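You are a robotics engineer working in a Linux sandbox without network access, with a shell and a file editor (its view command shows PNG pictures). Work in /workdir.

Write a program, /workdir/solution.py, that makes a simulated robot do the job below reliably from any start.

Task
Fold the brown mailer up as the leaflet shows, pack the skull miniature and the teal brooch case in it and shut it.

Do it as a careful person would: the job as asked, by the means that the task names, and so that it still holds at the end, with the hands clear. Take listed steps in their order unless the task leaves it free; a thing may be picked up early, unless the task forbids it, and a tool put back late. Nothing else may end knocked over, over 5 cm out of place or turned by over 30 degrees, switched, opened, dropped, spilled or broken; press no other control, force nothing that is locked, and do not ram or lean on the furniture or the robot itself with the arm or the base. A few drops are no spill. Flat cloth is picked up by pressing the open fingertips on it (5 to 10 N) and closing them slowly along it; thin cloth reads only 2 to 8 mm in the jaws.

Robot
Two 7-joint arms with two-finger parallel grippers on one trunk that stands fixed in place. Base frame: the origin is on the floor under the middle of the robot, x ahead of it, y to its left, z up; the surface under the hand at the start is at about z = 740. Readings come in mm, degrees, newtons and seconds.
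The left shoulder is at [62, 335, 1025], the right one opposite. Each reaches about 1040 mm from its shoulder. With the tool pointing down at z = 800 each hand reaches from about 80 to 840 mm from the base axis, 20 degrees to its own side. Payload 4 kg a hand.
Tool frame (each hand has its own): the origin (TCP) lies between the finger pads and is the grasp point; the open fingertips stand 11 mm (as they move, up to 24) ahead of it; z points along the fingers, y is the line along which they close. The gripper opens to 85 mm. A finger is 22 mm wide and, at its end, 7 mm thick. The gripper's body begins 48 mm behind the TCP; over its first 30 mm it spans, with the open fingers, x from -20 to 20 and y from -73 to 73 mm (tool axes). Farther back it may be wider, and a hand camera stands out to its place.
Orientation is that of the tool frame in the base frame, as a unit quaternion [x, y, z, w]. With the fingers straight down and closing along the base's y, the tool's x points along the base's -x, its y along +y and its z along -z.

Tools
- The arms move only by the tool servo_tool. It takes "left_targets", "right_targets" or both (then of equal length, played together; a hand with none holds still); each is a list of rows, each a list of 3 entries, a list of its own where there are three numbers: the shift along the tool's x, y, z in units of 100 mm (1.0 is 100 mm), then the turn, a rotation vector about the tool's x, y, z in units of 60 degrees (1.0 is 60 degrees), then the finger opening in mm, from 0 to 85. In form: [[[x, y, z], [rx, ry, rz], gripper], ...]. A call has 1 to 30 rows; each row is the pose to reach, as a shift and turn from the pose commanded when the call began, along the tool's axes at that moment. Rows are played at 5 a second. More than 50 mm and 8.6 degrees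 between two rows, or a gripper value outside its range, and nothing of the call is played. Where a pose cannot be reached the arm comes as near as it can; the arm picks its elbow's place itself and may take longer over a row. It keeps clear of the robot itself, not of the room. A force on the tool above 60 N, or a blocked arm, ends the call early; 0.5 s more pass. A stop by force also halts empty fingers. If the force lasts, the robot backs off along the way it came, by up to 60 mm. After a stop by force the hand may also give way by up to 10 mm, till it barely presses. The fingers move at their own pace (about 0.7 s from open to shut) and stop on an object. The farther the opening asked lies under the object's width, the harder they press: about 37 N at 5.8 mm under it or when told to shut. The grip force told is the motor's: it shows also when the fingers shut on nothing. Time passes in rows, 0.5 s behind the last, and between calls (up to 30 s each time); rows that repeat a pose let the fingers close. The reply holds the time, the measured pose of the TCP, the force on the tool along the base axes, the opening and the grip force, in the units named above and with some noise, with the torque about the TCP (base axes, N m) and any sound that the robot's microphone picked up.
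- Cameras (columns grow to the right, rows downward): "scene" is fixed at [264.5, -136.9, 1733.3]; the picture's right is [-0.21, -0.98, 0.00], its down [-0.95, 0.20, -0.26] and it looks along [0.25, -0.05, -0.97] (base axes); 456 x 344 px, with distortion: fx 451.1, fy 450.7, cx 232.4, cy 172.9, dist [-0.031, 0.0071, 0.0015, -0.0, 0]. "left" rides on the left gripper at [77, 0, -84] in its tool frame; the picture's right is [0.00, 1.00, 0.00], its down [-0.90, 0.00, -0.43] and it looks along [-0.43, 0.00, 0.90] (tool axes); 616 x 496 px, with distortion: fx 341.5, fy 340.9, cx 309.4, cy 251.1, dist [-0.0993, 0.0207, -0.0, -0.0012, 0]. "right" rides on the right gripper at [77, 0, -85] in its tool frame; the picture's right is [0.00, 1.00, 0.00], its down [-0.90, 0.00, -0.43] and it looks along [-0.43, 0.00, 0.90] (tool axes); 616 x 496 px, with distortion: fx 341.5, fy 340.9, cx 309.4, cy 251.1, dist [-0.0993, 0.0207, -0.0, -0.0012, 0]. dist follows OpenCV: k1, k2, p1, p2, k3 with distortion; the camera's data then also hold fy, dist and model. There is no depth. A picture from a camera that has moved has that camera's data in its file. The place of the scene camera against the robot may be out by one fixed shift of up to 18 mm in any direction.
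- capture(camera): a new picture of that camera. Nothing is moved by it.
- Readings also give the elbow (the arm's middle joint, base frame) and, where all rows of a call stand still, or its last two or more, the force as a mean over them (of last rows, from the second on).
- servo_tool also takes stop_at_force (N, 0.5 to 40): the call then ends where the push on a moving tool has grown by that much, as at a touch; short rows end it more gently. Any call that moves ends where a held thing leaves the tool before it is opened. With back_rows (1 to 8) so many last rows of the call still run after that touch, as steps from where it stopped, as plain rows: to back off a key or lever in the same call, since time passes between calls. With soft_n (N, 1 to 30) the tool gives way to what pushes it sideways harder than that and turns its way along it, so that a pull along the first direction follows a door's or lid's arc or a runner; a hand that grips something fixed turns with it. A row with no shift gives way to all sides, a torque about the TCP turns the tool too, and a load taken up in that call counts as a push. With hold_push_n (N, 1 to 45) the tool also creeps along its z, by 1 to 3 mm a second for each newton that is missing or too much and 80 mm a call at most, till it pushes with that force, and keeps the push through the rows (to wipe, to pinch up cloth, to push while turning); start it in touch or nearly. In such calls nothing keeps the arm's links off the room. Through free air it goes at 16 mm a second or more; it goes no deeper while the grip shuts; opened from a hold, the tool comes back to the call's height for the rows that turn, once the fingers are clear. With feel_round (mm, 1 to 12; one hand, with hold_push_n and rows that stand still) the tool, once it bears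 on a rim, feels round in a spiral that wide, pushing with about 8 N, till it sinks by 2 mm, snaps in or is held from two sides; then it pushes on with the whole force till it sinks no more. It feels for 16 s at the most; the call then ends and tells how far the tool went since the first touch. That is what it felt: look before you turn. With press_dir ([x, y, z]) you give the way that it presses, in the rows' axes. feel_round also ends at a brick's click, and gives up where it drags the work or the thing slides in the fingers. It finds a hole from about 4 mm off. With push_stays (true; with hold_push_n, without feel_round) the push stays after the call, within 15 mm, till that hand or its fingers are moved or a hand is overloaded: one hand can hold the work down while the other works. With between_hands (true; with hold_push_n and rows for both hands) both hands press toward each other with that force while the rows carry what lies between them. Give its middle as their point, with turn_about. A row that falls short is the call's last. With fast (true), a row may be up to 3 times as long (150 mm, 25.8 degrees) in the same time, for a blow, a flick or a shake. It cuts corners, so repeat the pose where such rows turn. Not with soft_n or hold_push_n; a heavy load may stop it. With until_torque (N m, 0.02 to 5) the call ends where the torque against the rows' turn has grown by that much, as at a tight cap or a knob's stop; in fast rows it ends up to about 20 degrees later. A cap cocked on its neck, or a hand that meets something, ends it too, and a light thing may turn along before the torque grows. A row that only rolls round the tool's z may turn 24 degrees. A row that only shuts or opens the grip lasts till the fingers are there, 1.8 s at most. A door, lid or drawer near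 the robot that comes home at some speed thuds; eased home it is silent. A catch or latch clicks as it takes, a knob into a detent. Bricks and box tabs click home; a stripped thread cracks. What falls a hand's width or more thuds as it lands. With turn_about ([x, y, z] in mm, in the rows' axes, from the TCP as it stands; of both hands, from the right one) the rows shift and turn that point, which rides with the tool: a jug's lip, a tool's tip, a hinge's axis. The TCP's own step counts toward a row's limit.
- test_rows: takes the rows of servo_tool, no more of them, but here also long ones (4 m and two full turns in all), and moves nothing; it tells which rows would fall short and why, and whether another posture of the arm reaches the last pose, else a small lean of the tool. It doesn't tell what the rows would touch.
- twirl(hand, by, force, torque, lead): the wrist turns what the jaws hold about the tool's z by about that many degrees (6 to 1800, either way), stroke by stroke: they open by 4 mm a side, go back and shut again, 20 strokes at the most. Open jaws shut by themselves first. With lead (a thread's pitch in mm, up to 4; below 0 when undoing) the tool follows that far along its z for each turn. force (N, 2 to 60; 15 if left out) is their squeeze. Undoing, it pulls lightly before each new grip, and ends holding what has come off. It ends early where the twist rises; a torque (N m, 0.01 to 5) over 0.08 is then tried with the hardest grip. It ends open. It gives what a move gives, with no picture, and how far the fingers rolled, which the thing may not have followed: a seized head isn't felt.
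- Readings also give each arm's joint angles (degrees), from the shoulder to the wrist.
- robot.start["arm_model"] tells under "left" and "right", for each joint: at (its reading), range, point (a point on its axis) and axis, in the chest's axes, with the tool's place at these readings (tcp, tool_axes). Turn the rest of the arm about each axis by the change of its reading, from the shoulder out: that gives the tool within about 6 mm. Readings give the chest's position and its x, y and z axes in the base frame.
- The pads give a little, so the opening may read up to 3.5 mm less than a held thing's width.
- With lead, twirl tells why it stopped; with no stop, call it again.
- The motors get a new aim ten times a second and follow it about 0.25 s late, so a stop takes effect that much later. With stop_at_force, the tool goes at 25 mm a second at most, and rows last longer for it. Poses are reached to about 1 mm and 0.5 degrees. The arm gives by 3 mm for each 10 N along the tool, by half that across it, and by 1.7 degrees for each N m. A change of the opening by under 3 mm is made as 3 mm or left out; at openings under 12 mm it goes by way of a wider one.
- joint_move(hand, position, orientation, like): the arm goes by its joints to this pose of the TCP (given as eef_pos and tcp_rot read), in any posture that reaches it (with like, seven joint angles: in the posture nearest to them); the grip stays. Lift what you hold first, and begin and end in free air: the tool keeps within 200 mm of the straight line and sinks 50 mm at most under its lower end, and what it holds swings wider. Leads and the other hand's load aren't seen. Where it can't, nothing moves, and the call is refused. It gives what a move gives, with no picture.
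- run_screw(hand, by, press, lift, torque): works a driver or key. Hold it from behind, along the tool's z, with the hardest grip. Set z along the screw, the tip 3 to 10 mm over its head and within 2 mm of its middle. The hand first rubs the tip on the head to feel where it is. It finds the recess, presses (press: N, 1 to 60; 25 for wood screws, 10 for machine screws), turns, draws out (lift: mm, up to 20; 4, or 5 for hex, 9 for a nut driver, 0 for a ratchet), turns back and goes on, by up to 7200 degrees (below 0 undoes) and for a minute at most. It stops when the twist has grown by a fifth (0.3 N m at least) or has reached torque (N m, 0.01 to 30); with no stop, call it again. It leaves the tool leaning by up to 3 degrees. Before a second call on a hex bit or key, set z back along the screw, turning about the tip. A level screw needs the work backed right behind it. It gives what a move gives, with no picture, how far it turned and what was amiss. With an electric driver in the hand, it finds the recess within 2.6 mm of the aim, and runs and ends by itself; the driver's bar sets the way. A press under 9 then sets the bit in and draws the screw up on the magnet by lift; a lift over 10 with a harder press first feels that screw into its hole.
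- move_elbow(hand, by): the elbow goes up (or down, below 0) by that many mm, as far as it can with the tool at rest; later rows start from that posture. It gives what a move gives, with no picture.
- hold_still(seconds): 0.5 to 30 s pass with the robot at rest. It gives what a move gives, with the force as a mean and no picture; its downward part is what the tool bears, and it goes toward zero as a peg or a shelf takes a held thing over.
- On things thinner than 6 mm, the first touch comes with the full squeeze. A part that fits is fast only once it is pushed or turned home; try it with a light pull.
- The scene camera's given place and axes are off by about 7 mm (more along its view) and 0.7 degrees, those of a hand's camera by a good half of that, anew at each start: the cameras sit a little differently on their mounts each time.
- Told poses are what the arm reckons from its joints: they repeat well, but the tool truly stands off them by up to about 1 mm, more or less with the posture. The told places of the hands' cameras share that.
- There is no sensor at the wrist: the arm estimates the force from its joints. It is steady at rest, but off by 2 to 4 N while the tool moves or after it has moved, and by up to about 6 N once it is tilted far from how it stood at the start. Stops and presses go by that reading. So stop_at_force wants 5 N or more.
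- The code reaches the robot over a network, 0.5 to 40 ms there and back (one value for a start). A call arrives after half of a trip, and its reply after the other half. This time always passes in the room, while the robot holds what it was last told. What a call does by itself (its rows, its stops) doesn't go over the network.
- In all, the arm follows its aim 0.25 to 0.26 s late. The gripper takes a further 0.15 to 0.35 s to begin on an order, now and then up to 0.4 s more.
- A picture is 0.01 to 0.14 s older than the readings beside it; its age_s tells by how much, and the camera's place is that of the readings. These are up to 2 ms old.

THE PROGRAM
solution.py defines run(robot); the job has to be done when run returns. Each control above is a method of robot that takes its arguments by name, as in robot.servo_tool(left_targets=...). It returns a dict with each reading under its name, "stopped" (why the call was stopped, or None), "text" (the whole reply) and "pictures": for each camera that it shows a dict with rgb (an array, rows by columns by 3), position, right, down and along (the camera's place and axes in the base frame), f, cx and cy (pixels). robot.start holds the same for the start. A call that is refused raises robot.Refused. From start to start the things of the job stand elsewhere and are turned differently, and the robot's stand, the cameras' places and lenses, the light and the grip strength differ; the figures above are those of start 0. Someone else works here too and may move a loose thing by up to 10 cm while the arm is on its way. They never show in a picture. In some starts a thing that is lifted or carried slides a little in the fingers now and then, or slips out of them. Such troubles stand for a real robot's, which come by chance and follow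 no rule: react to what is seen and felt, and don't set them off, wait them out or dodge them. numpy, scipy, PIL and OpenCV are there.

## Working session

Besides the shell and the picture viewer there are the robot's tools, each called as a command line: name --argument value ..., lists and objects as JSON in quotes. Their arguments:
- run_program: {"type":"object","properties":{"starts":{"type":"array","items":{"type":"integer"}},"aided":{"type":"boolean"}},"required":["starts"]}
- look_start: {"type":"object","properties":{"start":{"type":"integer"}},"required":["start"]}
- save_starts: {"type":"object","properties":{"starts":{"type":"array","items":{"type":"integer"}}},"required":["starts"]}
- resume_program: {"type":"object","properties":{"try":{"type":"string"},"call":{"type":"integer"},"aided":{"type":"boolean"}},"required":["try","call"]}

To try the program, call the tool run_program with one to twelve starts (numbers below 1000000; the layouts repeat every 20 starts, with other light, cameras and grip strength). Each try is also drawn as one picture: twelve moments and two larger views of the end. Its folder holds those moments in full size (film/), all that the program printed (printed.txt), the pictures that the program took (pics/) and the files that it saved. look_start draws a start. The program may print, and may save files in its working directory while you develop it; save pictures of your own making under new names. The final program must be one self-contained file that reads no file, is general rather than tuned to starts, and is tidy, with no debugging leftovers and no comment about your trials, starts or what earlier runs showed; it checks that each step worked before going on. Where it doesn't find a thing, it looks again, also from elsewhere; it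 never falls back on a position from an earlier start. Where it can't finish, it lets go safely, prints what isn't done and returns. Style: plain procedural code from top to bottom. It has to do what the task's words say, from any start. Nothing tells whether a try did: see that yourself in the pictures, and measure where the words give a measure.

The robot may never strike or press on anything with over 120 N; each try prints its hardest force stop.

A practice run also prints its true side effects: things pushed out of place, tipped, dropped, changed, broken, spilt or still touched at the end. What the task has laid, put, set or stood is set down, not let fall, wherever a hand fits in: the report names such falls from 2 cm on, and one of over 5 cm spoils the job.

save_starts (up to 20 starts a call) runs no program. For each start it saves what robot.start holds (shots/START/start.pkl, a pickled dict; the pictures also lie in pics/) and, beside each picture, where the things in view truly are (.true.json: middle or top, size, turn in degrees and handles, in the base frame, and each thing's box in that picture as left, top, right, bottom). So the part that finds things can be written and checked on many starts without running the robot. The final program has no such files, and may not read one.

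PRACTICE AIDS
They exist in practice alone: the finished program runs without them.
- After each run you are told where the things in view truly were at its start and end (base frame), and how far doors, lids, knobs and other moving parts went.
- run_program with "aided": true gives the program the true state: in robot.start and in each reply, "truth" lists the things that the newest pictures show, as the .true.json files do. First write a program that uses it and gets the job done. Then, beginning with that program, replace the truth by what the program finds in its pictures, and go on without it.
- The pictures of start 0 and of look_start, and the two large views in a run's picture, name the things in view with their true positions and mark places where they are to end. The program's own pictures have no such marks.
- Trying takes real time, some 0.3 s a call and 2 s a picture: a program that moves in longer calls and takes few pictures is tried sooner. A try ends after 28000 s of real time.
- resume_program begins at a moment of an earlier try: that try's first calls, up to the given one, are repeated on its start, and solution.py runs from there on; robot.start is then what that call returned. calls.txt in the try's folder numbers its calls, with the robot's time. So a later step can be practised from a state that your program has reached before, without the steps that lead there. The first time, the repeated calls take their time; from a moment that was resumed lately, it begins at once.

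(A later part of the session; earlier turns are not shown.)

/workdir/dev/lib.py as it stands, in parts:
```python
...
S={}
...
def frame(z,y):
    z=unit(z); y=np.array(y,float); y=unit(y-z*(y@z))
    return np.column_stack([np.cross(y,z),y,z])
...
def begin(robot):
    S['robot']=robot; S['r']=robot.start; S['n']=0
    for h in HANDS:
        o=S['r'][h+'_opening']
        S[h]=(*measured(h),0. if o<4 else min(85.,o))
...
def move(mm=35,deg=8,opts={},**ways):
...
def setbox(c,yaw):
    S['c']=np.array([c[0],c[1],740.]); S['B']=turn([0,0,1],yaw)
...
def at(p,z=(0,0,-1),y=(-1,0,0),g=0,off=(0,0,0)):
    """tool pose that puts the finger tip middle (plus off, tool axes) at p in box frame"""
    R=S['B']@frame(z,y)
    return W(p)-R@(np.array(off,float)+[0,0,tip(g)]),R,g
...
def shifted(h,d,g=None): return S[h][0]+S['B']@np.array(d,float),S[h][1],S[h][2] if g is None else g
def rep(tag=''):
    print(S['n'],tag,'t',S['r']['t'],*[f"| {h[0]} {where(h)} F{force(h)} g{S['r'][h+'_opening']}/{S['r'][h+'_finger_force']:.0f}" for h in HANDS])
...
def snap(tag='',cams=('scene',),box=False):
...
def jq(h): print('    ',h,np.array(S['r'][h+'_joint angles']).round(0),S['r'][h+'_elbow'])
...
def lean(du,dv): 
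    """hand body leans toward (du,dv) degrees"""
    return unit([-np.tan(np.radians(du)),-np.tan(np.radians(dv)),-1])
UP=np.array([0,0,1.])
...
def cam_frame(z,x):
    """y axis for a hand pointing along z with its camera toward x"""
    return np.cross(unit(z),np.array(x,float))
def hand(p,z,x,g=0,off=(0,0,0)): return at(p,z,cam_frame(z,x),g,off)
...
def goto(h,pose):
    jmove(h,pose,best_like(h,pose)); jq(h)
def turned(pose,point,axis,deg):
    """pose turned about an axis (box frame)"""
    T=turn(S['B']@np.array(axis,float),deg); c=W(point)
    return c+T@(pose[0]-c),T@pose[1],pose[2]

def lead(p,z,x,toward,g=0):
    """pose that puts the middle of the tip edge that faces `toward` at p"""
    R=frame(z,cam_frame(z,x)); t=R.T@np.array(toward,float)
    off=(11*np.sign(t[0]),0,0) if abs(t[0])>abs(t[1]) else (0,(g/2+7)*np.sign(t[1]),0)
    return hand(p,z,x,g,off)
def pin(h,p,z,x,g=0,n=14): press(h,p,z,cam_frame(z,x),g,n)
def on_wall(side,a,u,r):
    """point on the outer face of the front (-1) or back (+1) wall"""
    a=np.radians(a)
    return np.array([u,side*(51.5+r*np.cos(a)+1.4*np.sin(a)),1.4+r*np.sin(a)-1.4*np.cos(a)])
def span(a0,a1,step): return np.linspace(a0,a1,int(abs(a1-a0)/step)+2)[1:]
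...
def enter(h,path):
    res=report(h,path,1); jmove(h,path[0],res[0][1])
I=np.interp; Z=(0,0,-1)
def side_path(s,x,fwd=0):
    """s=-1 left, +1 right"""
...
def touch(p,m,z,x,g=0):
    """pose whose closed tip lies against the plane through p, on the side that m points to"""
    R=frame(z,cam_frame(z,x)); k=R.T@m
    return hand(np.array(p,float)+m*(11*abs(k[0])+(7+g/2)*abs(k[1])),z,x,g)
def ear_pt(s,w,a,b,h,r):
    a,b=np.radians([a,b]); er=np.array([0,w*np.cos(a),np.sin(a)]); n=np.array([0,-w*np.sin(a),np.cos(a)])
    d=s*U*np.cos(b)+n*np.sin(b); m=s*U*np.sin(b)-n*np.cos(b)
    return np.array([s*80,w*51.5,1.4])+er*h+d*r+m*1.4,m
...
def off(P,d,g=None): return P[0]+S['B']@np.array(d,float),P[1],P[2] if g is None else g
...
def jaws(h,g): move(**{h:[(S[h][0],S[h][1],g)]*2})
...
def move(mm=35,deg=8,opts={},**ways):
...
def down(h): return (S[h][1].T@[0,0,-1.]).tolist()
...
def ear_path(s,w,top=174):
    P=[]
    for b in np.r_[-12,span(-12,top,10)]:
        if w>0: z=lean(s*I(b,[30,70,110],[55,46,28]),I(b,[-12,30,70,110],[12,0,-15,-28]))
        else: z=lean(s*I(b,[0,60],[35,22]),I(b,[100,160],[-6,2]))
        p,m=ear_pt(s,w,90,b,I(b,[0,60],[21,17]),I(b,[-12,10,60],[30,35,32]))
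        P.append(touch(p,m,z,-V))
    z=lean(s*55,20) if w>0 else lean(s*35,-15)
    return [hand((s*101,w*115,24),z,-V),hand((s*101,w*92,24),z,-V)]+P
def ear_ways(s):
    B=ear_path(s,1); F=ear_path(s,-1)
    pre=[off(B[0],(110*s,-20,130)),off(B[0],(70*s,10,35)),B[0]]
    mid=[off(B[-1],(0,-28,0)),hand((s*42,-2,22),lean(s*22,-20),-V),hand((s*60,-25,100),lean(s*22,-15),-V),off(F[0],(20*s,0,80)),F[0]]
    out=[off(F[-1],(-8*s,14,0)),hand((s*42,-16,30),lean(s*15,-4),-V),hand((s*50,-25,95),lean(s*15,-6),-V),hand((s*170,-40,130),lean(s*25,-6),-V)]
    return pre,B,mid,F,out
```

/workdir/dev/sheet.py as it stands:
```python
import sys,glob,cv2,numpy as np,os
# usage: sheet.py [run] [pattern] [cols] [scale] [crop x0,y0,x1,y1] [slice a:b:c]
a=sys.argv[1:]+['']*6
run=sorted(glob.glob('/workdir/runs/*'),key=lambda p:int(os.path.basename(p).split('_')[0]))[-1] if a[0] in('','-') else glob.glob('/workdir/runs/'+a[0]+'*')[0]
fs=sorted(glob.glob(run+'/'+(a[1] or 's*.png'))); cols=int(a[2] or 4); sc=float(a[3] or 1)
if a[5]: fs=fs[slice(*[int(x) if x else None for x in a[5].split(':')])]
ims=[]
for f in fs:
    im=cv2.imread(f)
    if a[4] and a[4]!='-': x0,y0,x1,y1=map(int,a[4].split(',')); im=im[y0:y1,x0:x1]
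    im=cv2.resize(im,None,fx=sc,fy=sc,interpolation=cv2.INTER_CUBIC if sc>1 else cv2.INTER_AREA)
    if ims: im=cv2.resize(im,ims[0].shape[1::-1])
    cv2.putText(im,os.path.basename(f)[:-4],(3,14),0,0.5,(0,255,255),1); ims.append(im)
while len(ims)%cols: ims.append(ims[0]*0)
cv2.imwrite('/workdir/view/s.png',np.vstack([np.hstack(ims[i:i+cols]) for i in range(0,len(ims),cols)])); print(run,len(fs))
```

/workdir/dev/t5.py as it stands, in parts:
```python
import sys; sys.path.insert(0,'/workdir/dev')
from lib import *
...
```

```bash
cd /workdir; python3 - <<'E'
s=open('dev/lib.py').read()
s=s.replace("p,m=ear_pt(s,w,90,b,I(b,[0,60],[21,17]),I(b,[-12,10,60],[30,35,32]))","p,m=ear_pt(s,w,90,b,I(b,[0,60],[21,17]) if w>0 else 23,I(b,[-12,10,60],[30,35,32]))")
s+='''
def ears(h,s):
    pre,B,mid,F,out=ear_ways(s)
    enter(h,pre+B+mid+F+out); jaws(h,0)
    move(**{h:pre}); move(mm=10,**{h:B}); snap('ear end',cams=('scene',h))
    move(**{h:mid}); snap('back ear',cams=('scene',h))
    move(mm=10,**{h:F}); move(**{h:out}); snap('front ear',cams=('scene',h))
def pinch_front(h,s):
    z=lean(12*s,0)
    goto(h,hand((120*s,-110,170),z,s*U,36)); jaws(h,36)
    move(**{h:[hand((60*s,-55,80),z,s*U,36),hand((50*s,-52,22),z,s*U,36)]}); move(mm=6,**{h:[hand((50*s,-51.5,24),z,s*U,0)]*4}); rep('pinch')
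def roll_side(h,s,v=-7):
    A,B,C=[[off(P,(0,v,0)) for P in X] for X in side_path(s,-V)]
    return A,B,C
'''
open('dev/lib.py','w').write(s)
E
cat > solution.py <<'E'
import sys; sys.path.insert(0,'/workdir/dev')
from lib import *
def run(robot):
    begin(robot); setbox([474,38],-87)
    goto('right',hand((175,0,130),Z,U,60)); jaws('right',60)
    pin('right',(175,0,0),Z,U,60,20); rep('held')
    move(left=[shifted('left',(0,-10,60),0),hand((-120,30,130),lean(-20,0),V),hand((-190,160,70),lean(-48,0),V)]); snap(box=True)
    def arc(a):
        return lead(on_wall(1,a,I(a,[105,130],[-95,-10]),I(a,[105,130],[113,56])),lean(I(a,[95,130],[-48,-4]),0),V,-V)
    move(left=[arc(20)]); 
    move(mm=14,left=[arc(a) for a in span(20,145,5)])
    move(left=[shifted('left',(0,-10*min(1,k/14),0)) for k in range(1,25)],opts=dict(hold_push_n=45,press_dir=down('left'))); rep('pressed'); snap(cams=('right',))
    move(mm=20,left=[arc(a) for a in span(165,85,8)]+[hand((-190,130,130),lean(-48,0),V),hand((-260,40,170),lean(-15,0),V)]); rep('back'); snap(cams=('scene','right'),box=True)
    goto('left',hand((-220,-70,170),Z,-V,70)); jaws('left',70)
    z=lean(0,-13)
    move(left=[hand((-55,-60,70),z,-V,70),hand((-55,8,45),z,-V,70)])
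    pin('left',(-55,18,0),z,-V,70,25); rep('held'); 
    move(right=[shifted('right',(0,0,160))]); snap(cams=('scene','right'),box=True)
    def arc(a,r): return lead(on_wall(-1,a,I(a,[20,90],[35,55]),r),lean(I(a,[20,90],[0,25]),I(a,[20,80],[-45,-4])),-V,V)
    P=[hand((100,-160,150),lean(0,-10),-V),hand((35,-135,30),lean(0,-30),-V),arc(-15,75),arc(-20,50)]
    enter('right',P+[arc(a,48) for a in span(-20,180,10)]); jaws('right',0)
    move(right=P)
    move(mm=10,right=[arc(a,I(a,[90,135],[49,53])) for a in span(-20,145,7)])
    move(right=[shifted('right',(0,9*min(1,k/12),0)) for k in range(1,20)],opts=dict(hold_push_n=45,press_dir=down('right'))); rep('pressed'); snap(cams=('right',))
    move(right=[arc(a,52) for a in (160,140,120,100,80)]+[arc(80,90),at((190,-120,170),g=0)]); snap(cams=('scene','right'))
    move(left=[shifted('left',(0,-22,75)),shifted('left',(0,-80,90)),shifted('left',(-160,-90,160))]); snap(cams=('scene','right','left'),box=True)
    pinch_front('right',1)
    move(right=[shifted('right',(0,0,3))]); setbox([510,60],-90); z=lean(12,0)
    move(right=[hand((50,-51.5,27),z,U,0),hand((50,-51.5,24),z,U,0)]); rep('placed'); snap(box=True)
    ears('left',-1)
    A,B,C=roll_side('left',-1)
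    out=off(A[0],(-35,0,4))
    enter('left',[off(out,(0,0,130)),out]+A+B+C); jq('left')
    H=S['right']
    move(left=[out],right=[off(turned(H,(205,0,0),V,6),(0,0,-1))])
    move(mm=15,left=[A[0]]); rep('under')
    move(mm=8,right=[H])
    move(mm=12,left=A); rep('A'); snap(cams=('scene','left'))
    move(mm=8,left=B); rep('B'); snap(cams=('scene','left'))
    move(mm=8,left=C[:9]); rep('C'); snap(cams=('scene','left'))
    move(mm=8,left=C[9:]+C[-1:]*2); rep('C'); snap(cams=('scene','left'))
    move(left=[hand((-79.7,-7,22),Z,-V,0)]*4); rep('squeeze'); snap(cams=('left',))
    move(left=[hand((-79.7,-7,22),Z,-V,40)]*4); rep('open'); snap(cams=('left',))
E
```

```text
(no output)
```

resume_program --try "020_start18" --call 41 --aided true

```text
start 18: the program ran to its end; ended at 223 s after 80 calls; force stops 0; side effects: art mailer front is still touched; art mailer left inner is still touched; picture: runs/032_start18/film.png
truly, at the start (base frame, mm): brown mailer middle [589.0, 18.0, 741.0], turned -86.0 degrees; skull miniature middle [520.0, -220.0, 748.0], turned -165.0 degrees; brown mailer inside top [593.0, 19.0, 743.0], turned -86.0 degrees; teal brooch case middle [613.0, -260.0, 748.0], turned 87.0 degrees; brown mailer right inner wall middle [600.0, -158.0, 741.0], turned to -0.0 degrees (shut 90.0, open 0.0); brown mailer right front ear middle [517.0, -89.0, 741.0], turned to -0.0 degrees (shut 90.0, open 0.0); brown mailer left front ear middle [504.0, 116.0, 741.0], turned to -0.0 degrees (shut 90.0, open 0.0); brown mailer right wall top middle [598.0, -126.0, 741.0], turned to -0.0 degrees (shut 90.0, open 0.0); brown mailer front wall middle [509.0, 13.0, 741.0], turned to 0.0 degrees (shut 90.0, open 0.0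); brown mailer right outer wall middle [596.0, -94.0, 741.0], turned to -0.0 degrees (shut 90.0, open 0.0); brown mailer left outer wall middle [583.0, 131.0, 741.0], turned to -0.0 degrees (shut 90.0, open 0.0); brown mailer left wall top middle [581.0, 163.0, 741.0], turned to -0.0 degrees (shut 90.0, open 0.0); brown mailer left inner wall middle [579.0, 194.0, 741.0], turned to -0.0 degrees (shut 90.0, open 0.0); leaflet middle [802.0, -325.0, 873.0], turned -90.0 degrees; brown mailer left back ear middle [662.0, 125.0, 741.0], turned to 0.0 degrees (shut 90.0, open 0.0); brown mailer right back ear middle [675.0, -79.0, 741.0], turned to 0.0 degrees (shut 90.0, open 0.0)
truly, at the end (base frame, mm): brown mailer middle [510.0, 60.0, 742.0], turned -90.0 degrees; skull miniature middle [503.0, -225.0, 748.0], turned -142.0 degrees; brown mailer inside top [514.0, 60.0, 743.0], turned -90.0 degrees; teal brooch case middle [613.0, -260.0, 748.0], turned 87.0 degrees; brown mailer left inner wall middle [510.0, 127.0, 777.0], turned to 96.8 degrees (shut 90.0, open 0.0); brown mailer left outer wall middle [510.0, 144.0, 771.0], turned to 88.4 degrees (shut 90.0, open 0.0); brown mailer left wall top middle [510.0, 141.0, 801.0], turned to 59.8 degrees (shut 90.0, open 0.0); brown mailer left front ear middle [481.0, 140.0, 769.0], turned to 89.3 degrees (shut 90.0, open 0.0); brown mailer right front ear middle [448.0, -40.0, 769.0], turned to -28.3 degrees (shut 90.0, open 0.0); brown mailer front wall middle [459.0, 59.0, 770.0], turned to 90.1 degrees (shut 90.0, open 0.0); brown mailer right outer wall middle [510.0, -53.0, 742.0], turned to 0.7 degrees (shut 90.0, open 0.0); brown mailer left lid wing middle [577.0, 153.0, 849.0], turned to 1.3 degrees (shut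 90.0, open 0.0); brown mailer back wall middle [566.0, 60.0, 770.0], turned to 81.3 degrees (shut 90.0, open 0.0); brown mailer right wall top middle [511.0, -85.0, 742.0], turned to 0.9 degrees (shut 90.0, open 0.0); brown mailer lid middle [578.0, 60.0, 848.0], turned to 0.4 degrees (shut 90.0, open 0.0); brown mailer right back ear middle [579.0, -38.0, 767.0], turned to -36.1 degrees (shut 90.0, open 0.0)
truly, parts that move: brown mailer right inner wall turns from 90 (shut) to 0 (open) degrees: -0 at the start, -0 to 0.7 on the way, 0.7 at the end; brown mailer right front ear turns from 90 (shut) to 0 (open) degrees: -0 at the start, -55.7 to 0.6 on the way, -28.3 at the end; brown mailer left front ear turns from 90 (shut) to 0 (open) degrees: -0 at the start, -65.6 to 171.2 on the way, 89.3 at the end; brown mailer right wall top turns from 90 (shut) to 0 (open) degrees: -0 at the start, -0.5 to 1 on the way, 0.9 at the end; brown mailer front wall turns from 90 (shut) to 0 (open) degrees: 0 at the start, 0 to 157.2 on the way, 90.1 at the end; brown mailer right outer wall turns from 90 (shut) to 0 (open) degrees: -0 at the start, -0.1 to 2.7 on the way, 0.7 at the end; brown mailer left outer wall turns from 90 (shut) to 0 (open) degrees: -0 at the start, -0 to 90.2 on the way, 88.4 at the end; brown mailer left wall top turns from 90 (shut) to 0 (open) degrees: -0 at the start, -0 to 69.8 on the way, 59.8 at the end
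.    1.  112.  -15.   48. -103.] [164.0, -281.2, 1429.9]
44 pinch t 169.7 | l [-216.3  -72.   163.6] F[-0.  -0.4  0.5] g68.9/0 | r [ 50.  -51.1  24.2] F[-1.4  1.2  0.4] g2.7/31
46 placed t 171.6 | l [-186.3 -126.6  163.6] F[ 0.3 -0.4  0.7] g68.9/0 | r [ 49.8 -51.1  24.3] F[-1.5 -0.4  0.6] g2.7/31
47 SNAP  ([511.0, 60.0, 742.0], -90.0, 0) BW=90 FW=90 LFE=-34 LLW=1 L=1 RFE=-28
  left 3 q0 [ -11.   62.   20.   56.  122. -106.   39.] q1 [  9.  25.  15. 115. 136. -46.  36.] mar 4.0 j 4 elbow y 209.0 406.0 z 1148.0
53 SNAP ear end ([511.0, 59.0, 742.0], -90.0, 0) BW=80 FW=90 LBE=164 LFE=-34 LLW=1 L=1 RFE=-28
56 SNAP back ear ([510.0, 60.0, 742.0], -90.0, 0) BW=80 FW=90 LFE=-34 RBE=-38 RFE=-28
60 SNAP front ear ([511.0, 60.0, 742.0], -90.0, 0) BW=80 FW=90 LFE=87 LLW=1 L=1 RBE=-38 RFE=-28
  left 23 q0 [-12.  42.  20.  97. 126. -82.  58.] q1 [ 44.  46.  34.  99. 146. -46.   6.] mar 28.0 j 5 elbow y 122.0 417.0 z 1255.0
     left [-13.  42.  19.  97. 127. -81.  58.] [334.0, 398.1, 1337.0]
63 under t 206.1 | l [-190.5   -7.1   11.1] F[ 0.8 -2.4  0.8] g0.0/26 | r [ 53.6 -51.8  38.8] F[-0.1  0.3 -0.6] g2.7/31
65 A t 211.2 | l [-94.1  -6.8 101.6] F[-0.7 -1.6 -0.8] g0.0/26 | r [ 50.5 -52.4  24.2] F[0.2 0.1 1.6] g2.7/31
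67 SNAP  ([510.0, 59.0, 742.0], -90.0, 0) BW=80 FW=90 LBE=88 LFE=89 LIW=6 LLW=1 LOW=83 LWT=6 L=1 RBE=-36 RFE=-28 ROW=1 RWT=1
68 B t 214.9 | l [-76.2  -6.8  59.5] F[ 1.2 -1.5  5. ] g63.2/0 | r [ 50.7 -52.4  24.2] F[ 0.2 -0.7  2.9] g2.7/31
70 SNAP  ([510.0, 59.0, 742.0], -90.0, 0) BW=80 FW=90 LBE=90 LFE=90 LIW=27 LLW=1 LOW=90 LWT=66 L=1 RFE=-28 ROW=1 RWT=1
71 C t 217.5 | l [-72.1  -7.3  27. ] F[0.5 0.9 1. ] g30.0/0 | r [ 50.  -52.6  24.1] F[-1.8  0.1  0.9] g2.7/31
73 SNAP  ([510.0, 60.0, 742.0], -90.0, 0) BW=81 FW=90 LBE=90 LFE=90 LIW=82 LLW=1 LOW=90 LWT=70 RFE=-28 ROW=1 RWT=1
74 C t 219.4 | l [-79.7  -7.   22.7] F[ 2.5 -0.5  1.7] g9.2/4 | r [ 50.1 -52.3  24.1] F[ 0.5 -0.5  2.4] g2.7/31
76 SNAP  ([510.0, 59.0, 742.0], -90.0, 0) BW=81 FW=90 LBE=90 LFE=90 LIW=111 LLW=1 LOW=90 LWT=69 RFE=-28 ROW=1 RWT=1
77 squeeze t 221.2 | l [-79.6  -7.1  22.6] F[ 2.4 -1.6  2.8] g9.2/36 | r [ 50.1 -52.5  24.1] F[ 0.1 -0.4  1.8] g2.7/30
78 SNAP  ([510.0, 59.0, 742.0], -90.0, 0) BW=81 FW=90 LBE=90 LFE=90 LIW=111 LLW=1 LOW=90 LWT=69 RFE=-28 ROW=1 RWT=1
79 open t 222.6 | l [-79.4  -7.2  22.5] F[ 2.8 -1.4 -0.2] g40.5/0 | r [ 50.  -52.3  24. ] F[-1.6 -0.2  0.3] g2.7/31
80 SNAP  ([510.0, 60.0, 741.0], -90.0, 0) BW=81 FW=90 LBE=89 LFE=89 LIW=97 LLW=1 LOW=88 LWT=60 RFE=-28 ROW=1 RWT=1
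```

```bash
cd /workdir; cat >> dev/lib.py <<'E'
def nudge_path(s,top=97):
    z=lean(s*52,15)
    P=[touch(on_wall(1,a,s*92,113),V*np.sin(np.radians(a))-UP*np.cos(np.radians(a)),z,-V) for a in span(68,top,5)]
    return [off(P[0],(s*90,-100,20)),off(P[0],(s*80,10,0))]+P
E
cat > solution.py <<'E'
import sys; sys.path.insert(0,'/workdir/dev')
from lib import *
def run(robot):
    begin(robot); setbox([510,60],-90)
    N=nudge_path(-1)
    move(left=N[:3]); move(mm=10,left=N[2:]); snap('nudged',cams=('scene','left'))
    move(left=N[::-1]); snap('after',cams=('scene','left'))
    A,B,C=roll_side('left',-1)
    out=off(A[0],(-35,0,4))
    enter('left',[off(out,(0,0,130)),out]+A+B+C); jq('left')
    H=S['right']
    move(left=[out],right=[off(turned(H,(205,0,0),V,6),(0,0,-1))])
    move(mm=15,left=[A[0]]); rep('under')
    move(mm=8,right=[H])
    move(mm=12,left=A); rep('A'); snap(cams=('scene','left'))
    move(mm=8,left=B); rep('B'); snap(cams=('scene','left'))
    move(mm=8,left=C[:9]); rep('C'); snap(cams=('scene','left'))
    move(mm=8,left=C[9:]+C[-1:]*2); rep('C'); snap(cams=('scene','left'))
    move(left=[hand((-79.7,-7,22),Z,-V,0)]*4); rep('squeeze'); snap(cams=('left',))
    move(left=[hand((-79.7,-7,22),Z,-V,40)]*4); rep('open'); snap(cams=('left',))
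E
sed -n 99,104p runs/032_start18/calls.txt
```

```text
99 201.1 s servo_tool
100 201.1 s capture
101 201.2 s capture
102 203.4 s joint_move
103 204.9 s servo_tool
104 206.1 s servo_tool
```

resume_program --try "032_start18" --call 101 --aided true

```text
start 18: the program ran to its end; ended at 231 s after 27 calls; force stops 0; side effects: art mailer front is still touched; art mailer left inner is still touched; picture: runs/033_start18/film.png
truly, at the start (base frame, mm): brown mailer middle [589.0, 18.0, 741.0], turned -86.0 degrees; skull miniature middle [520.0, -220.0, 748.0], turned -165.0 degrees; brown mailer inside top [593.0, 19.0, 743.0], turned -86.0 degrees; teal brooch case middle [613.0, -260.0, 748.0], turned 87.0 degrees; brown mailer right inner wall middle [600.0, -158.0, 741.0], turned to -0.0 degrees (shut 90.0, open 0.0); brown mailer right front ear middle [517.0, -89.0, 741.0], turned to -0.0 degrees (shut 90.0, open 0.0); brown mailer left front ear middle [504.0, 116.0, 741.0], turned to -0.0 degrees (shut 90.0, open 0.0); brown mailer right wall top middle [598.0, -126.0, 741.0], turned to -0.0 degrees (shut 90.0, open 0.0); brown mailer front wall middle [509.0, 13.0, 741.0], turned to 0.0 degrees (shut 90.0, open 0.0); brown mailer right outer wall middle [596.0, -94.0, 741.0], turned to -0.0 degrees (shut 90.0, open 0.0); brown mailer left outer wall middle [583.0, 131.0, 741.0], turned to -0.0 degrees (shut 90.0, open 0.0); brown mailer left wall top middle [581.0, 163.0, 741.0], turned to -0.0 degrees (shut 90.0, open 0.0); brown mailer left inner wall middle [579.0, 194.0, 741.0], turned to -0.0 degrees (shut 90.0, open 0.0); leaflet middle [802.0, -325.0, 873.0], turned -90.0 degrees; brown mailer left back ear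 middle [662.0, 125.0, 741.0], turned to 0.0 degrees (shut 90.0, open 0.0); brown mailer right back ear middle [675.0, -79.0, 741.0], turned to 0.0 degrees (shut 90.0, open 0.0)
truly, at the end (base frame, mm): brown mailer middle [510.0, 60.0, 742.0], turned -90.0 degrees; skull miniature middle [503.0, -225.0, 748.0], turned -142.0 degrees; brown mailer inside top [514.0, 60.0, 743.0], turned -90.0 degrees; teal brooch case middle [613.0, -260.0, 748.0], turned 87.0 degrees; brown mailer left outer wall middle [510.0, 144.0, 771.0], turned to 88.5 degrees (shut 90.0, open 0.0); brown mailer left wall top middle [510.0, 142.0, 800.0], turned to 88.7 degrees (shut 90.0, open 0.0); brown mailer left inner wall middle [510.0, 126.0, 775.0], turned to 66.4 degrees (shut 90.0, open 0.0); brown mailer left front ear middle [481.0, 140.0, 769.0], turned to 89.3 degrees (shut 90.0, open 0.0); brown mailer right front ear middle [448.0, -39.0, 769.0], turned to -28.3 degrees (shut 90.0, open 0.0); brown mailer front wall middle [459.0, 60.0, 770.0], turned to 89.9 degrees (shut 90.0, open 0.0); brown mailer right outer wall middle [510.0, -52.0, 742.0], turned to 0.8 degrees (shut 90.0, open 0.0); brown mailer back wall middle [563.0, 60.0, 771.0], turned to 87.7 degrees (shut 90.0, open 0.0); brown mailer right wall top middle [510.0, -85.0, 742.0], turned to 1.2 degrees (shut 90.0, open 0.0); brown mailer lid middle [565.0, 60.0, 849.0], turned to 1.0 degrees (shut 90.0, open 0.0); brown mailer right back ear middle [577.0, -37.0, 769.0], turned to -37.7 degrees (shut 90.0, open 0.0); brown mailer right inner wall middle [510.0, -116.0, 744.0], turned to 0.9 degrees (shut 90.0, open 0.0)
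truly, parts that move: brown mailer right inner wall turns from 90 (shut) to 0 (open) degrees: -0 at the start, -0 to 0.9 on the way, 0.9 at the end; brown mailer right front ear turns from 90 (shut) to 0 (open) degrees: -0 at the start, -55.7 to 0.6 on the way, -28.3 at the end; brown mailer left front ear turns from 90 (shut) to 0 (open) degrees: -0 at the start, -65.6 to 171.4 on the way, 89.3 at the end; brown mailer right wall top turns from 90 (shut) to 0 (open) degrees: -0 at the start, -0.5 to 1.2 on the way, 1.2 at the end; brown mailer front wall turns from 90 (shut) to 0 (open) degrees: 0 at the start, 0 to 157.2 on the way, 89.9 at the end; brown mailer right outer wall turns from 90 (shut) to 0 (open) degrees: -0 at the start, -0.1 to 3.2 on the way, 0.8 at the end; brown mailer left outer wall turns from 90 (shut) to 0 (open) degrees: -0 at the start, -0 to 88.9 on the way, 88.5 at the end; brown mailer left wall top turns from 90 (shut) to 0 (open) degrees: -0 at the start, -0 to 98.1 on the way, 88.7 at the end
4 SNAP nudged ([510.0, 60.0, 742.0], -90.0, 1) BW=93 FW=91 LBE=83 LFE=87 LLW=3 L=4 RBE=-38 RFE=-28
7 SNAP after ([510.0, 60.0, 742.0], -90.0, 0) BW=91 FW=90 LFE=87 LLW=1 L=1 RBE=-38 RFE=-28
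  left 23 q0 [-12.  42.  20.  97. 126. -82.  58.] q1 [ 44.  46.  34.  99. 146. -46.   6.] mar 28.0 j 5 elbow y 122.0 417.0 z 1255.0
     left [-13.  42.  19.  97. 127. -81.  58.] [334.2, 398.9, 1337.0]
10 under t 214.3 | l [-190.3   -7.    11.2] F[-0.4 -2.1  1.8] g0.0/26 | r [ 54.  -51.5  39.2] F[-0.2  0.2 -0.1] g2.7/31
12 A t 219.4 | l [-94.8  -6.9 101.8] F[-0.5 -1.8 -0.2] g0.0/26 | r [ 49.6 -51.5  24.1] F[-0.9 -0.9  1.1] g2.7/30
14 SNAP  ([510.0, 60.0, 742.0], -90.0, 0) BW=88 FW=90 LBE=89 LFE=89 LIW=5 LLW=1 LOW=84 LWT=6 L=1 RFE=-28 ROW=1 RWT=1
15 B t 222.7 | l [-76.4  -7.   59.3] F[-0.6 -1.6  3.4] g62.9/0 | r [ 50.  -51.8  24.1] F[-1.8 -0.6  1. ] g2.7/31
17 SNAP  ([510.0, 60.0, 742.0], -90.0, 0) BW=88 FW=90 LBE=89 LFE=89 LIW=11 LLW=1 LOW=87 LWT=82 L=1 RFE=-28 ROW=1 RWT=1
18 C t 225.9 | l [-71.8  -7.5  27.1] F[-0.4 -1.4  2.6] g30.0/0 | r [ 49.7 -51.6  24.1] F[-0.7  1.1  0.1] g2.7/31
20 SNAP  ([510.0, 60.0, 742.0], -90.0, 0) BW=88 FW=90 LBE=89 LFE=89 LIW=50 LLW=1 LOW=89 LWT=98 L=1 RFE=-28 ROW=1 RWT=1
21 C t 227.7 | l [-76.3  -6.7  25. ] F[ 3.6 -1.3  8.2] g18.9/26 | r [ 49.4 -51.4  24. ] F[-2.9  0.5  0.4] g2.7/31
23 SNAP  ([510.0, 60.0, 741.0], -90.0, 0) BW=88 FW=90 LBE=89 LFE=89 LIW=76 LLW=1 LOW=89 LWT=88 L=1 RFE=-28 ROW=1 RWT=1
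24 squeeze t 229.2 | l [-76.4  -6.7  25. ] F[ 3.5 -1.   6.3] g18.9/26 | r [ 49.4 -51.4  24. ] F[-3.3  0.4  0.5] g2.7/31
25 SNAP  ([510.0, 60.0, 741.0], -90.0, 0) BW=88 FW=90 LBE=89 LFE=89 LIW=77 LLW=1 LOW=89 LWT=88 L=1 RFE=-28 ROW=1 RWT=1
26 open t 230.5 | l [-79.4  -7.   21.8] F[-0.4  0.7  1.8] g40.8/0 | r [ 49.8 -51.5  24.1] F[-2.6  0.2  0.4] g2.7/31
27 SNAP  ([510.0, 60.0, 742.0], -90.0, 0) BW=88 FW=90 LBE=89 LFE=89 LIW=66 LLW=1 LOW=88 LWT=89 L=1 RFE=-28 ROW=1 RWT=1
```

```bash
cd /workdir; python3 dev/sheet.py 033 's02*_left.png' 2 2 150,100,500,400; ls runs/033_start18/pics | head -3; sed -n 112,122p runs/033_start18/calls.txt
```

```text
/workdir/runs/033_start18 4
127_left.json
127_left.png
130_scene.json
112 215.2 s servo_tool
113 219.4 s servo_tool
114 219.4 s capture
115 219.5 s capture
116 222.7 s servo_tool
117 222.8 s capture
118 222.8 s capture
119 225.9 s servo_tool
120 225.9 s capture
121 225.9 s capture
122 227.7 s servo_tool
```

View /workdir/view/s.png

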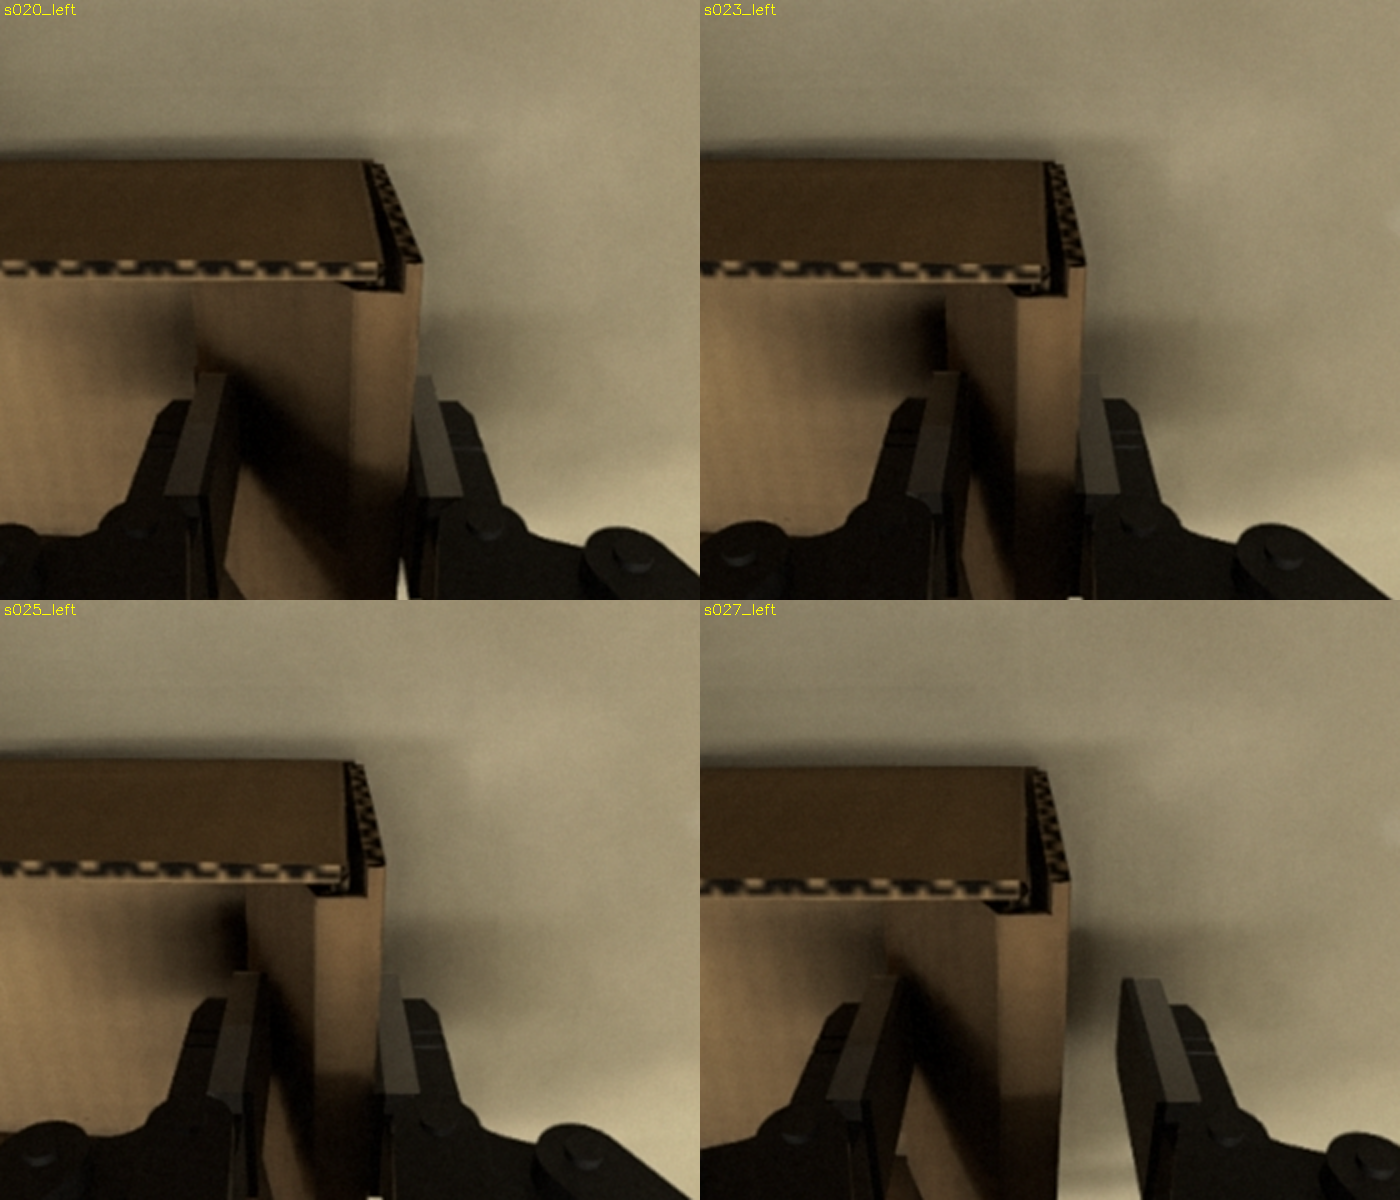

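```bash
cd /workdir; cat > solution.py <<'E'
import sys; sys.path.insert(0,'/workdir/dev')
from lib import *
def run(robot):
    begin(robot); setbox([510,60],-90); s=-1; v=-7; x=-V
    def P(u,w,ln,g,face):
        z=lean(s*ln,0); R=frame(z,cam_frame(z,x)); k=np.sign(R[:,1]@(-s*U))
        return hand((s*u,v,w),z,x,g,(0,k*(g/2+face),0))
    C=[]
    for a in span(0,66,7):
        t=np.radians(a); r=I(a,[0,50],[38,50]); u=76.3-r*np.cos(t)-1.4*np.sin(t); g=max(84.6+I(a,[0,45,66],[16,6,1])-u,0)
        C.append(P(u,59.5-r*np.sin(t)+1.4*np.cos(t),I(a,[0,45],[3,0]),g,0))
    move(mm=8,left=C); rep('C'); snap(cams=('left',))
    for g in (24,20,16,12,8,0):
        move(left=[hand((s*(84.6-max(g,9.7)/2),v,10),Z,x,g)]*2); rep(f'g{g}'); snap(cams=('left',))
    move(left=[hand((-79.7,-7,10),Z,-V,40)]*4); rep('open'); snap(cams=('left',))
E
```

```text
(no output)
```

resume_program --try "033_start18" --call 118 --aided true

```text
start 18: the program ran to its end; ended at 241 s after 17 calls; force stops 0; side effects: art mailer front is still touched; picture: runs/034_start18/film.png
truly, at the start (base frame, mm): brown mailer middle [589.0, 18.0, 741.0], turned -86.0 degrees; skull miniature middle [520.0, -220.0, 748.0], turned -165.0 degrees; brown mailer inside top [593.0, 19.0, 743.0], turned -86.0 degrees; teal brooch case middle [613.0, -260.0, 748.0], turned 87.0 degrees; brown mailer right inner wall middle [600.0, -158.0, 741.0], turned to -0.0 degrees (shut 90.0, open 0.0); brown mailer right front ear middle [517.0, -89.0, 741.0], turned to -0.0 degrees (shut 90.0, open 0.0); brown mailer left front ear middle [504.0, 116.0, 741.0], turned to -0.0 degrees (shut 90.0, open 0.0); brown mailer right wall top middle [598.0, -126.0, 741.0], turned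 to -0.0 degrees (shut 90.0, open 0.0); brown mailer front wall middle [509.0, 13.0, 741.0], turned to 0.0 degrees (shut 90.0, open 0.0); brown mailer right outer wall middle [596.0, -94.0, 741.0], turned to -0.0 degrees (shut 90.0, open 0.0); brown mailer left outer wall middle [583.0, 131.0, 741.0], turned to -0.0 degrees (shut 90.0, open 0.0); brown mailer left wall top middle [581.0, 163.0, 741.0], turned to -0.0 degrees (shut 90.0, open 0.0); brown mailer left inner wall middle [579.0, 194.0, 741.0], turned to -0.0 degrees (shut 90.0, open 0.0); leaflet middle [802.0, -325.0, 873.0], turned -90.0 degrees; brown mailer left back ear middle [662.0, 125.0, 741.0], turned to 0.0 degrees (shut 90.0, open 0.0); brown mailer right back ear middle [675.0, -79.0, 741.0], turned to 0.0 degrees (shut 90.0, open 0.0)
truly, at the end (base frame, mm): brown mailer middle [510.0, 60.0, 742.0], turned -90.0 degrees; skull miniature middle [503.0, -225.0, 748.0], turned -142.0 degrees; brown mailer inside top [514.0, 60.0, 743.0], turned -90.0 degrees; teal brooch case middle [613.0, -260.0, 748.0], turned 87.0 degrees; brown mailer left outer wall middle [510.0, 143.0, 771.0], turned to 89.7 degrees (shut 90.0, open 0.0); brown mailer left inner wall middle [510.0, 136.0, 774.0], turned to 103.8 degrees (shut 90.0, open 0.0); brown mailer left front ear middle [482.0, 140.0, 770.0], turned to 89.5 degrees (shut 90.0, open 0.0); brown mailer left wall top middle [510.0, 140.0, 801.0], turned to 75.2 degrees (shut 90.0, open 0.0); brown mailer right front ear middle [448.0, -40.0, 769.0], turned to -28.3 degrees (shut 90.0, open 0.0); brown mailer front wall middle [459.0, 60.0, 771.0], turned to 90.1 degrees (shut 90.0, open 0.0); brown mailer right outer wall middle [510.0, -53.0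, 742.0], turned to 0.8 degrees (shut 90.0, open 0.0); brown mailer left lid wing middle [565.0, 152.0, 850.0], turned to 1.3 degrees (shut 90.0, open 0.0); brown mailer back wall middle [563.0, 59.0, 771.0], turned to 87.7 degrees (shut 90.0, open 0.0); brown mailer right wall top middle [510.0, -85.0, 742.0], turned to 1.2 degrees (shut 90.0, open 0.0); brown mailer right back ear middle [576.0, -38.0, 768.0], turned to -37.7 degrees (shut 90.0, open 0.0); brown mailer lid middle [565.0, 59.0, 850.0], turned to 1.0 degrees (shut 90.0, open 0.0)
truly, parts that move: brown mailer right inner wall turns from 90 (shut) to 0 (open) degrees: -0 at the start, -0 to 0.4 on the way, 0.4 at the end; brown mailer right front ear turns from 90 (shut) to 0 (open) degrees: -0 at the start, -28.3 to -0 on the way, -28.3 at the end; brown mailer left front ear turns from 90 (shut) to 0 (open) degrees: -0 at the start, -0 to 89.8 on the way, 89.5 at the end; brown mailer right wall top turns from 90 (shut) to 0 (open) degrees: -0 at the start, -0.5 to 1.2 on the way, 1.2 at the end; brown mailer front wall turns from 90 (shut) to 0 (open) degrees: 0 at the start, 0 to 90.8 on the way, 90.1 at the end; brown mailer right outer wall turns from 90 (shut) to 0 (open) degrees: -0 at the start, -0 to 3.2 on the way, 0.8 at the end; brown mailer left outer wall turns from 90 (shut) to 0 (open) degrees: -0 at the start, -0 to 90.3 on the way, 89.7 at the end; brown mailer left wall top turns from 90 (shut) to 0 (open) degrees: -0 at the start, -0 to 99.1 on the way, 75.2 at the end
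1 C t 225.6 | l [-70.1  -6.9  14.3] F[ 0.4 -1.3  2.9] g31.3/1 | r [ 50.1 -51.5  24. ] F[-1.3  0.4 -0.5] g2.7/31
2 SNAP  ([510.0, 60.0, 742.0], -90.0, 0) BW=88 FW=90 LBE=90 LFE=90 LIW=55 LLW=1 LOW=90 LWT=99 L=1 RFE=-28 ROW=1 RWT=1
3 g24 t 226.6 | l [-71.4  -6.9  12.6] F[ 1.  -3.3  8.3] g25.9/5 | r [ 50.3 -51.6  23.9] F[-0.8  0.9 -0.4] g2.7/31
4 SNAP  ([510.0, 59.0, 741.0], -90.0, 0) BW=88 FW=90 LBE=89 LFE=89 LIW=62 LLW=1 LOW=90 LWT=98 L=1 RFE=-28 ROW=1 RWT=1
5 g20 t 228.1 | l [-73.9  -6.6  12.4] F[-0.7 -2.5  6.4] g21.6/14 | r [ 50.2 -51.4  23.9] F[-1.6  1.5 -1.3] g2.7/31
6 SNAP  ([511.0, 59.0, 741.0], -90.0, 0) BW=88 FW=90 LBE=89 LFE=89 LIW=80 LLW=1 LOW=89 LWT=85 L=1 RFE=-28 ROW=1 RWT=1
7 g16 t 229.6 | l [-75.7  -6.3  12.6] F[ 0.7 -1.9  7.6] g17.6/9 | r [ 50.2 -51.4  23.9] F[-1.5  1.6 -1.2] g2.7/31
8 SNAP  ([511.0, 59.0, 741.0], -90.0, 0) BW=88 FW=90 LBE=89 LFE=89 LIW=93 LLW=1 LOW=89 LWT=77 L=1 RFE=-28 ROW=1 RWT=1
   ! 9 ['stopped in row 2 (left hand): the held thing left the tool; the commanded pose is now the measured one']
10 g12 t 231.8 | l [-78.3  -6.8  10.7] F[-0.1  0.3 -0.8] g12.4/0 | r [ 50.1 -51.8  24.2] F[-0.8  0.2 -0.6] g2.7/31
11 SNAP  ([510.0, 60.0, 742.0], -90.0, 0) BW=88 FW=90 LBE=90 LFE=90 LIW=109 LLW=1 LOW=90 LWT=70 L=1 RFE=-28 ROW=1 RWT=1
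12 g8 t 233.3 | l [-80.2  -6.9   9.8] F[1.2 1.3 0. ] g9.2/15 | r [ 49.9 -51.7  24.4] F[-0.5 -0.2 -0.2] g2.7/31
13 SNAP  ([510.0, 60.0, 742.0], -90.0, 0) BW=88 FW=90 LBE=90 LFE=90 LIW=108 LLW=1 LOW=90 LWT=72 RBE=-38 RFE=-28 ROW=1 RWT=1
14 g0 t 239.1 | l [-80.2  -6.9   9.6] F[1.8 1.  0.2] g9.2/14 | r [ 50.  -51.7  24.3] F[-0.9  0.2 -0.5] g2.7/31
15 SNAP  ([510.0, 60.0, 742.0], -90.0, 0) BW=88 FW=90 LBE=90 LFE=90 LIW=108 LLW=1 LOW=90 LWT=72 RBE=-38 RFE=-28 ROW=1 RWT=1
16 open t 240.5 | l [-79.9  -6.9  10.2] F[-0.2  0.   1. ] g40.5/0 | r [ 50.  -51.8  24.1] F[-0.4  0.   0. ] g2.7/31
17 SNAP  ([510.0, 60.0, 742.0], -90.0, 0) BW=88 FW=90 LBE=90 LFE=90 LIW=104 LLW=1 LOW=90 LWT=75 RBE=-38 RFE=-28 ROW=1 RWT=1
```

```bash
cd /workdir; cat > solution.py <<'E'
import sys; sys.path.insert(0,'/workdir/dev')
from lib import *
def run(robot):
    begin(robot); setbox([510,60],-90); s=-1; v=-7; x=-V
    move(left=[hand((s*80,v,75),Z,x,40),hand((s*78,v,72),Z,x,0)]); jaws('left',0); snap(cams=('left',))
    for w in (64,62,60,58,56,54):
        move(mm=2,left=[hand((s*78,v,w),Z,x,0)]); rep(f'w{w}'); snap(cams=('left',))
    move(left=[hand((s*78,v,80),Z,x,0)]); snap(cams=('left',))
    jaws('right',30); snap(cams=('left','scene'))
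E
```

```text
(no output)
```

resume_program --try "034_start18" --call 135 --aided true

```text
start 18: the program ran to its end; ended at 251 s after 20 calls; force stops 0; side effects: none; picture: runs/035_start18/film.png
truly, at the start (base frame, mm): brown mailer middle [589.0, 18.0, 741.0], turned -86.0 degrees; skull miniature middle [520.0, -220.0, 748.0], turned -165.0 degrees; brown mailer inside top [593.0, 19.0, 743.0], turned -86.0 degrees; teal brooch case middle [613.0, -260.0, 748.0], turned 87.0 degrees; brown mailer right inner wall middle [600.0, -158.0, 741.0], turned to -0.0 degrees (shut 90.0, open 0.0); brown mailer right front ear middle [517.0, -89.0, 741.0], turned to -0.0 degrees (shut 90.0, open 0.0); brown mailer left front ear middle [504.0, 116.0, 741.0], turned to -0.0 degrees (shut 90.0, open 0.0); brown mailer right wall top middle [598.0, -126.0, 741.0], turned to -0.0 degrees (shut 90.0, open 0.0); brown mailer front wall middle [509.0, 13.0, 741.0], turned to 0.0 degrees (shut 90.0, open 0.0); brown mailer right outer wall middle [596.0, -94.0, 741.0], turned to -0.0 degrees (shut 90.0, open 0.0); brown mailer left outer wall middle [583.0, 131.0, 741.0], turned to -0.0 degrees (shut 90.0, open 0.0); brown mailer left wall top middle [581.0, 163.0, 741.0], turned to -0.0 degrees (shut 90.0, open 0.0); brown mailer left inner wall middle [579.0, 194.0, 741.0], turned to -0.0 degrees (shut 90.0, open 0.0); leaflet middle [802.0, -325.0, 873.0], turned -90.0 degrees; brown mailer left back ear middle [662.0, 125.0, 741.0], turned to 0.0 degrees (shut 90.0, open 0.0); brown mailer right back ear middle [675.0, -79.0, 741.0], turned to 0.0 degrees (shut 90.0, open 0.0)
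truly, at the end (base frame, mm): brown mailer middle [510.0, 60.0, 741.0], turned -90.0 degrees; skull miniature middle [503.0, -225.0, 748.0], turned -142.0 degrees; brown mailer inside top [514.0, 60.0, 743.0], turned -90.0 degrees; teal brooch case middle [613.0, -260.0, 748.0], turned 87.0 degrees; brown mailer left wall top middle [510.0, 140.0, 799.0], turned to 90.6 degrees (shut 90.0, open 0.0); brown mailer right front ear middle [448.0, -40.0, 769.0], turned to -28.3 degrees (shut 90.0, open 0.0); brown mailer front wall middle [459.0, 60.0, 770.0], turned to 90.2 degrees (shut 90.0, open 0.0); brown mailer left lid wing middle [563.0, 153.0, 850.0], turned to 1.3 degrees (shut 90.0, open 0.0); brown mailer left inner wall middle [510.0, 136.0, 771.0], turned to 88.7 degrees (shut 90.0, open 0.0); brown mailer left outer wall middle [510.0, 143.0, 771.0], turned to 89.5 degrees (shut 90.0, open 0.0); brown mailer left front ear middle [481.0, 140.0, 769.0], turned to 89.4 degrees (shut 90.0, open 0.0); brown mailer right outer wall middle [510.0, -53.0, 742.0], turned to 0.8 degrees (shut 90.0, open 0.0); brown mailer lid middle [563.0, 59.0, 849.0], turned to 1.0 degrees (shut 90.0, open 0.0); brown mailer right wall top middle [510.0, -85.0, 742.0], turned to 1.2 degrees (shut 90.0, open 0.0); brown mailer back wall middle [562.0, 59.0, 771.0], turned to 88.6 degrees (shut 90.0, open 0.0); brown mailer right back ear middle [576.0, -38.0, 769.0], turned to -37.7 degrees (shut 90.0, open 0.0)
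truly, parts that move: brown mailer right inner wall turns from 90 (shut) to 0 (open) degrees: -0 at the start, -0 to -0 on the way, -0 at the end; brown mailer right front ear turns from 90 (shut) to 0 (open) degrees: -0 at the start, -28.3 to -0 on the way, -28.3 at the end; brown mailer left front ear turns from 90 (shut) to 0 (open) degrees: -0 at the start, -0 to 89.8 on the way, 89.4 at the end; brown mailer right wall top turns from 90 (shut) to 0 (open) degrees: -0 at the start, -0 to 1.2 on the way, 1.2 at the end; brown mailer front wall turns from 90 (shut) to 0 (open) degrees: 0 at the start, 0 to 90.2 on the way, 90.2 at the end; brown mailer right outer wall turns from 90 (shut) to 0 (open) degrees: -0 at the start, -0 to 0.8 on the way, 0.8 at the end; brown mailer left outer wall turns from 90 (shut) to 0 (open) degrees: -0 at the start, -0 to 90.3 on the way, 89.5 at the end; brown mailer left wall top turns from 90 (shut) to 0 (open) degrees: -0 at the start, -0 to 99.1 on the way, 90.6 at the end
3 SNAP  ([510.0, 60.0, 742.0], -90.0, 0) BW=88 FW=90 LFE=90 LIW=103 LLW=1 LOW=90 LWT=76 L=1 RBE=-38 RFE=-28 ROW=1 RWT=1
4 w64 t 244.6 | l [-77.6  -6.8  64.2] F[ 0.2  0.4 -0.2] g0.0/24 | r [ 50.  -51.8  24.2] F[-0.9  0.4 -0.2] g2.7/31
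5 SNAP  ([510.0, 60.0, 742.0], -90.0, 0) BW=88 FW=90 LFE=90 LIW=102 LLW=1 LOW=90 LWT=77 L=1 RBE=-38 RFE=-28 ROW=1 RWT=1
6 w62 t 245.4 | l [-77.3  -6.6  62. ] F[ 1.2 -0.1  0.2] g0.0/25 | r [ 50.1 -51.8  24. ] F[-1.2 -0.1 -0.2] g2.7/31
7 SNAP  ([510.0, 60.0, 742.0], -90.0, 0) BW=88 FW=90 LFE=90 LIW=102 LLW=1 LOW=90 LWT=78 L=1 RBE=-38 RFE=-28 ROW=1 RWT=1
   ! 8 ['heard: click']
8 w60 t 246.2 | l [-78.   -6.7  61.6] F[ 1.5 -0.3  2.6] g0.0/25 | r [ 50.1 -51.7  24. ] F[-2.3  0.4 -0.8] g2.7/31
9 SNAP  ([510.0, 60.0, 742.0], -90.0, 0) BW=88 FW=90 LFE=89 LIW=98 LLW=1 LOW=90 LWT=81 L=1 RBE=-38 RFE=-28 ROW=1 RWT=1
10 w58 t 247.0 | l [-77.8  -6.6  61.4] F[ 0.4 -1.6  6. ] g0.0/26 | r [ 50.3 -51.8  24. ] F[-1.2  0.3 -0.5] g2.7/31
11 SNAP  ([510.0, 59.0, 742.0], -90.0, 0) BW=89 FW=90 LFE=90 LIW=98 LLW=1 LOW=90 LWT=81 L=1 RBE=-38 RFE=-28 ROW=1 RWT=1
12 w56 t 247.8 | l [-77.4  -6.3  60.8] F[ 1.  -2.   9.7] g0.0/26 | r [ 50.3 -51.8  23.9] F[-0.4  0.6 -1.7] g2.7/31
13 SNAP  ([510.0, 59.0, 742.0], -90.0, 0) BW=89 FW=90 LFE=90 LIW=94 LLW=1 LOW=90 LWT=85 L=1 RBE=-38 RFE=-28 ROW=1 RWT=1
14 w54 t 248.6 | l [-77.4  -6.3  60.3] F[ 1.3 -3.  13.2] g0.0/26 | r [ 50.3 -51.8  23.9] F[-0.4  0.5 -0.8] g2.7/31
15 SNAP  ([510.0, 59.0, 741.0], -90.0, 0) BW=89 FW=90 LFE=90 LIW=89 LLW=1 LOW=90 LWT=90 L=1 RBE=-38 RFE=-28 ROW=1 RWT=1
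17 SNAP  ([510.0, 60.0, 742.0], -90.0, 0) BW=89 FW=90 LFE=89 LIW=89 LLW=1 LOW=90 LWT=91 L=1 RBE=-38 RFE=-28 ROW=1 RWT=1
20 SNAP  ([510.0, 60.0, 741.0], -90.0, 0) BW=89 FW=90 LFE=89 LIW=89 LLW=1 LOW=90 LWT=91 L=1 RBE=-38 RFE=-28 ROW=1 RWT=1
```

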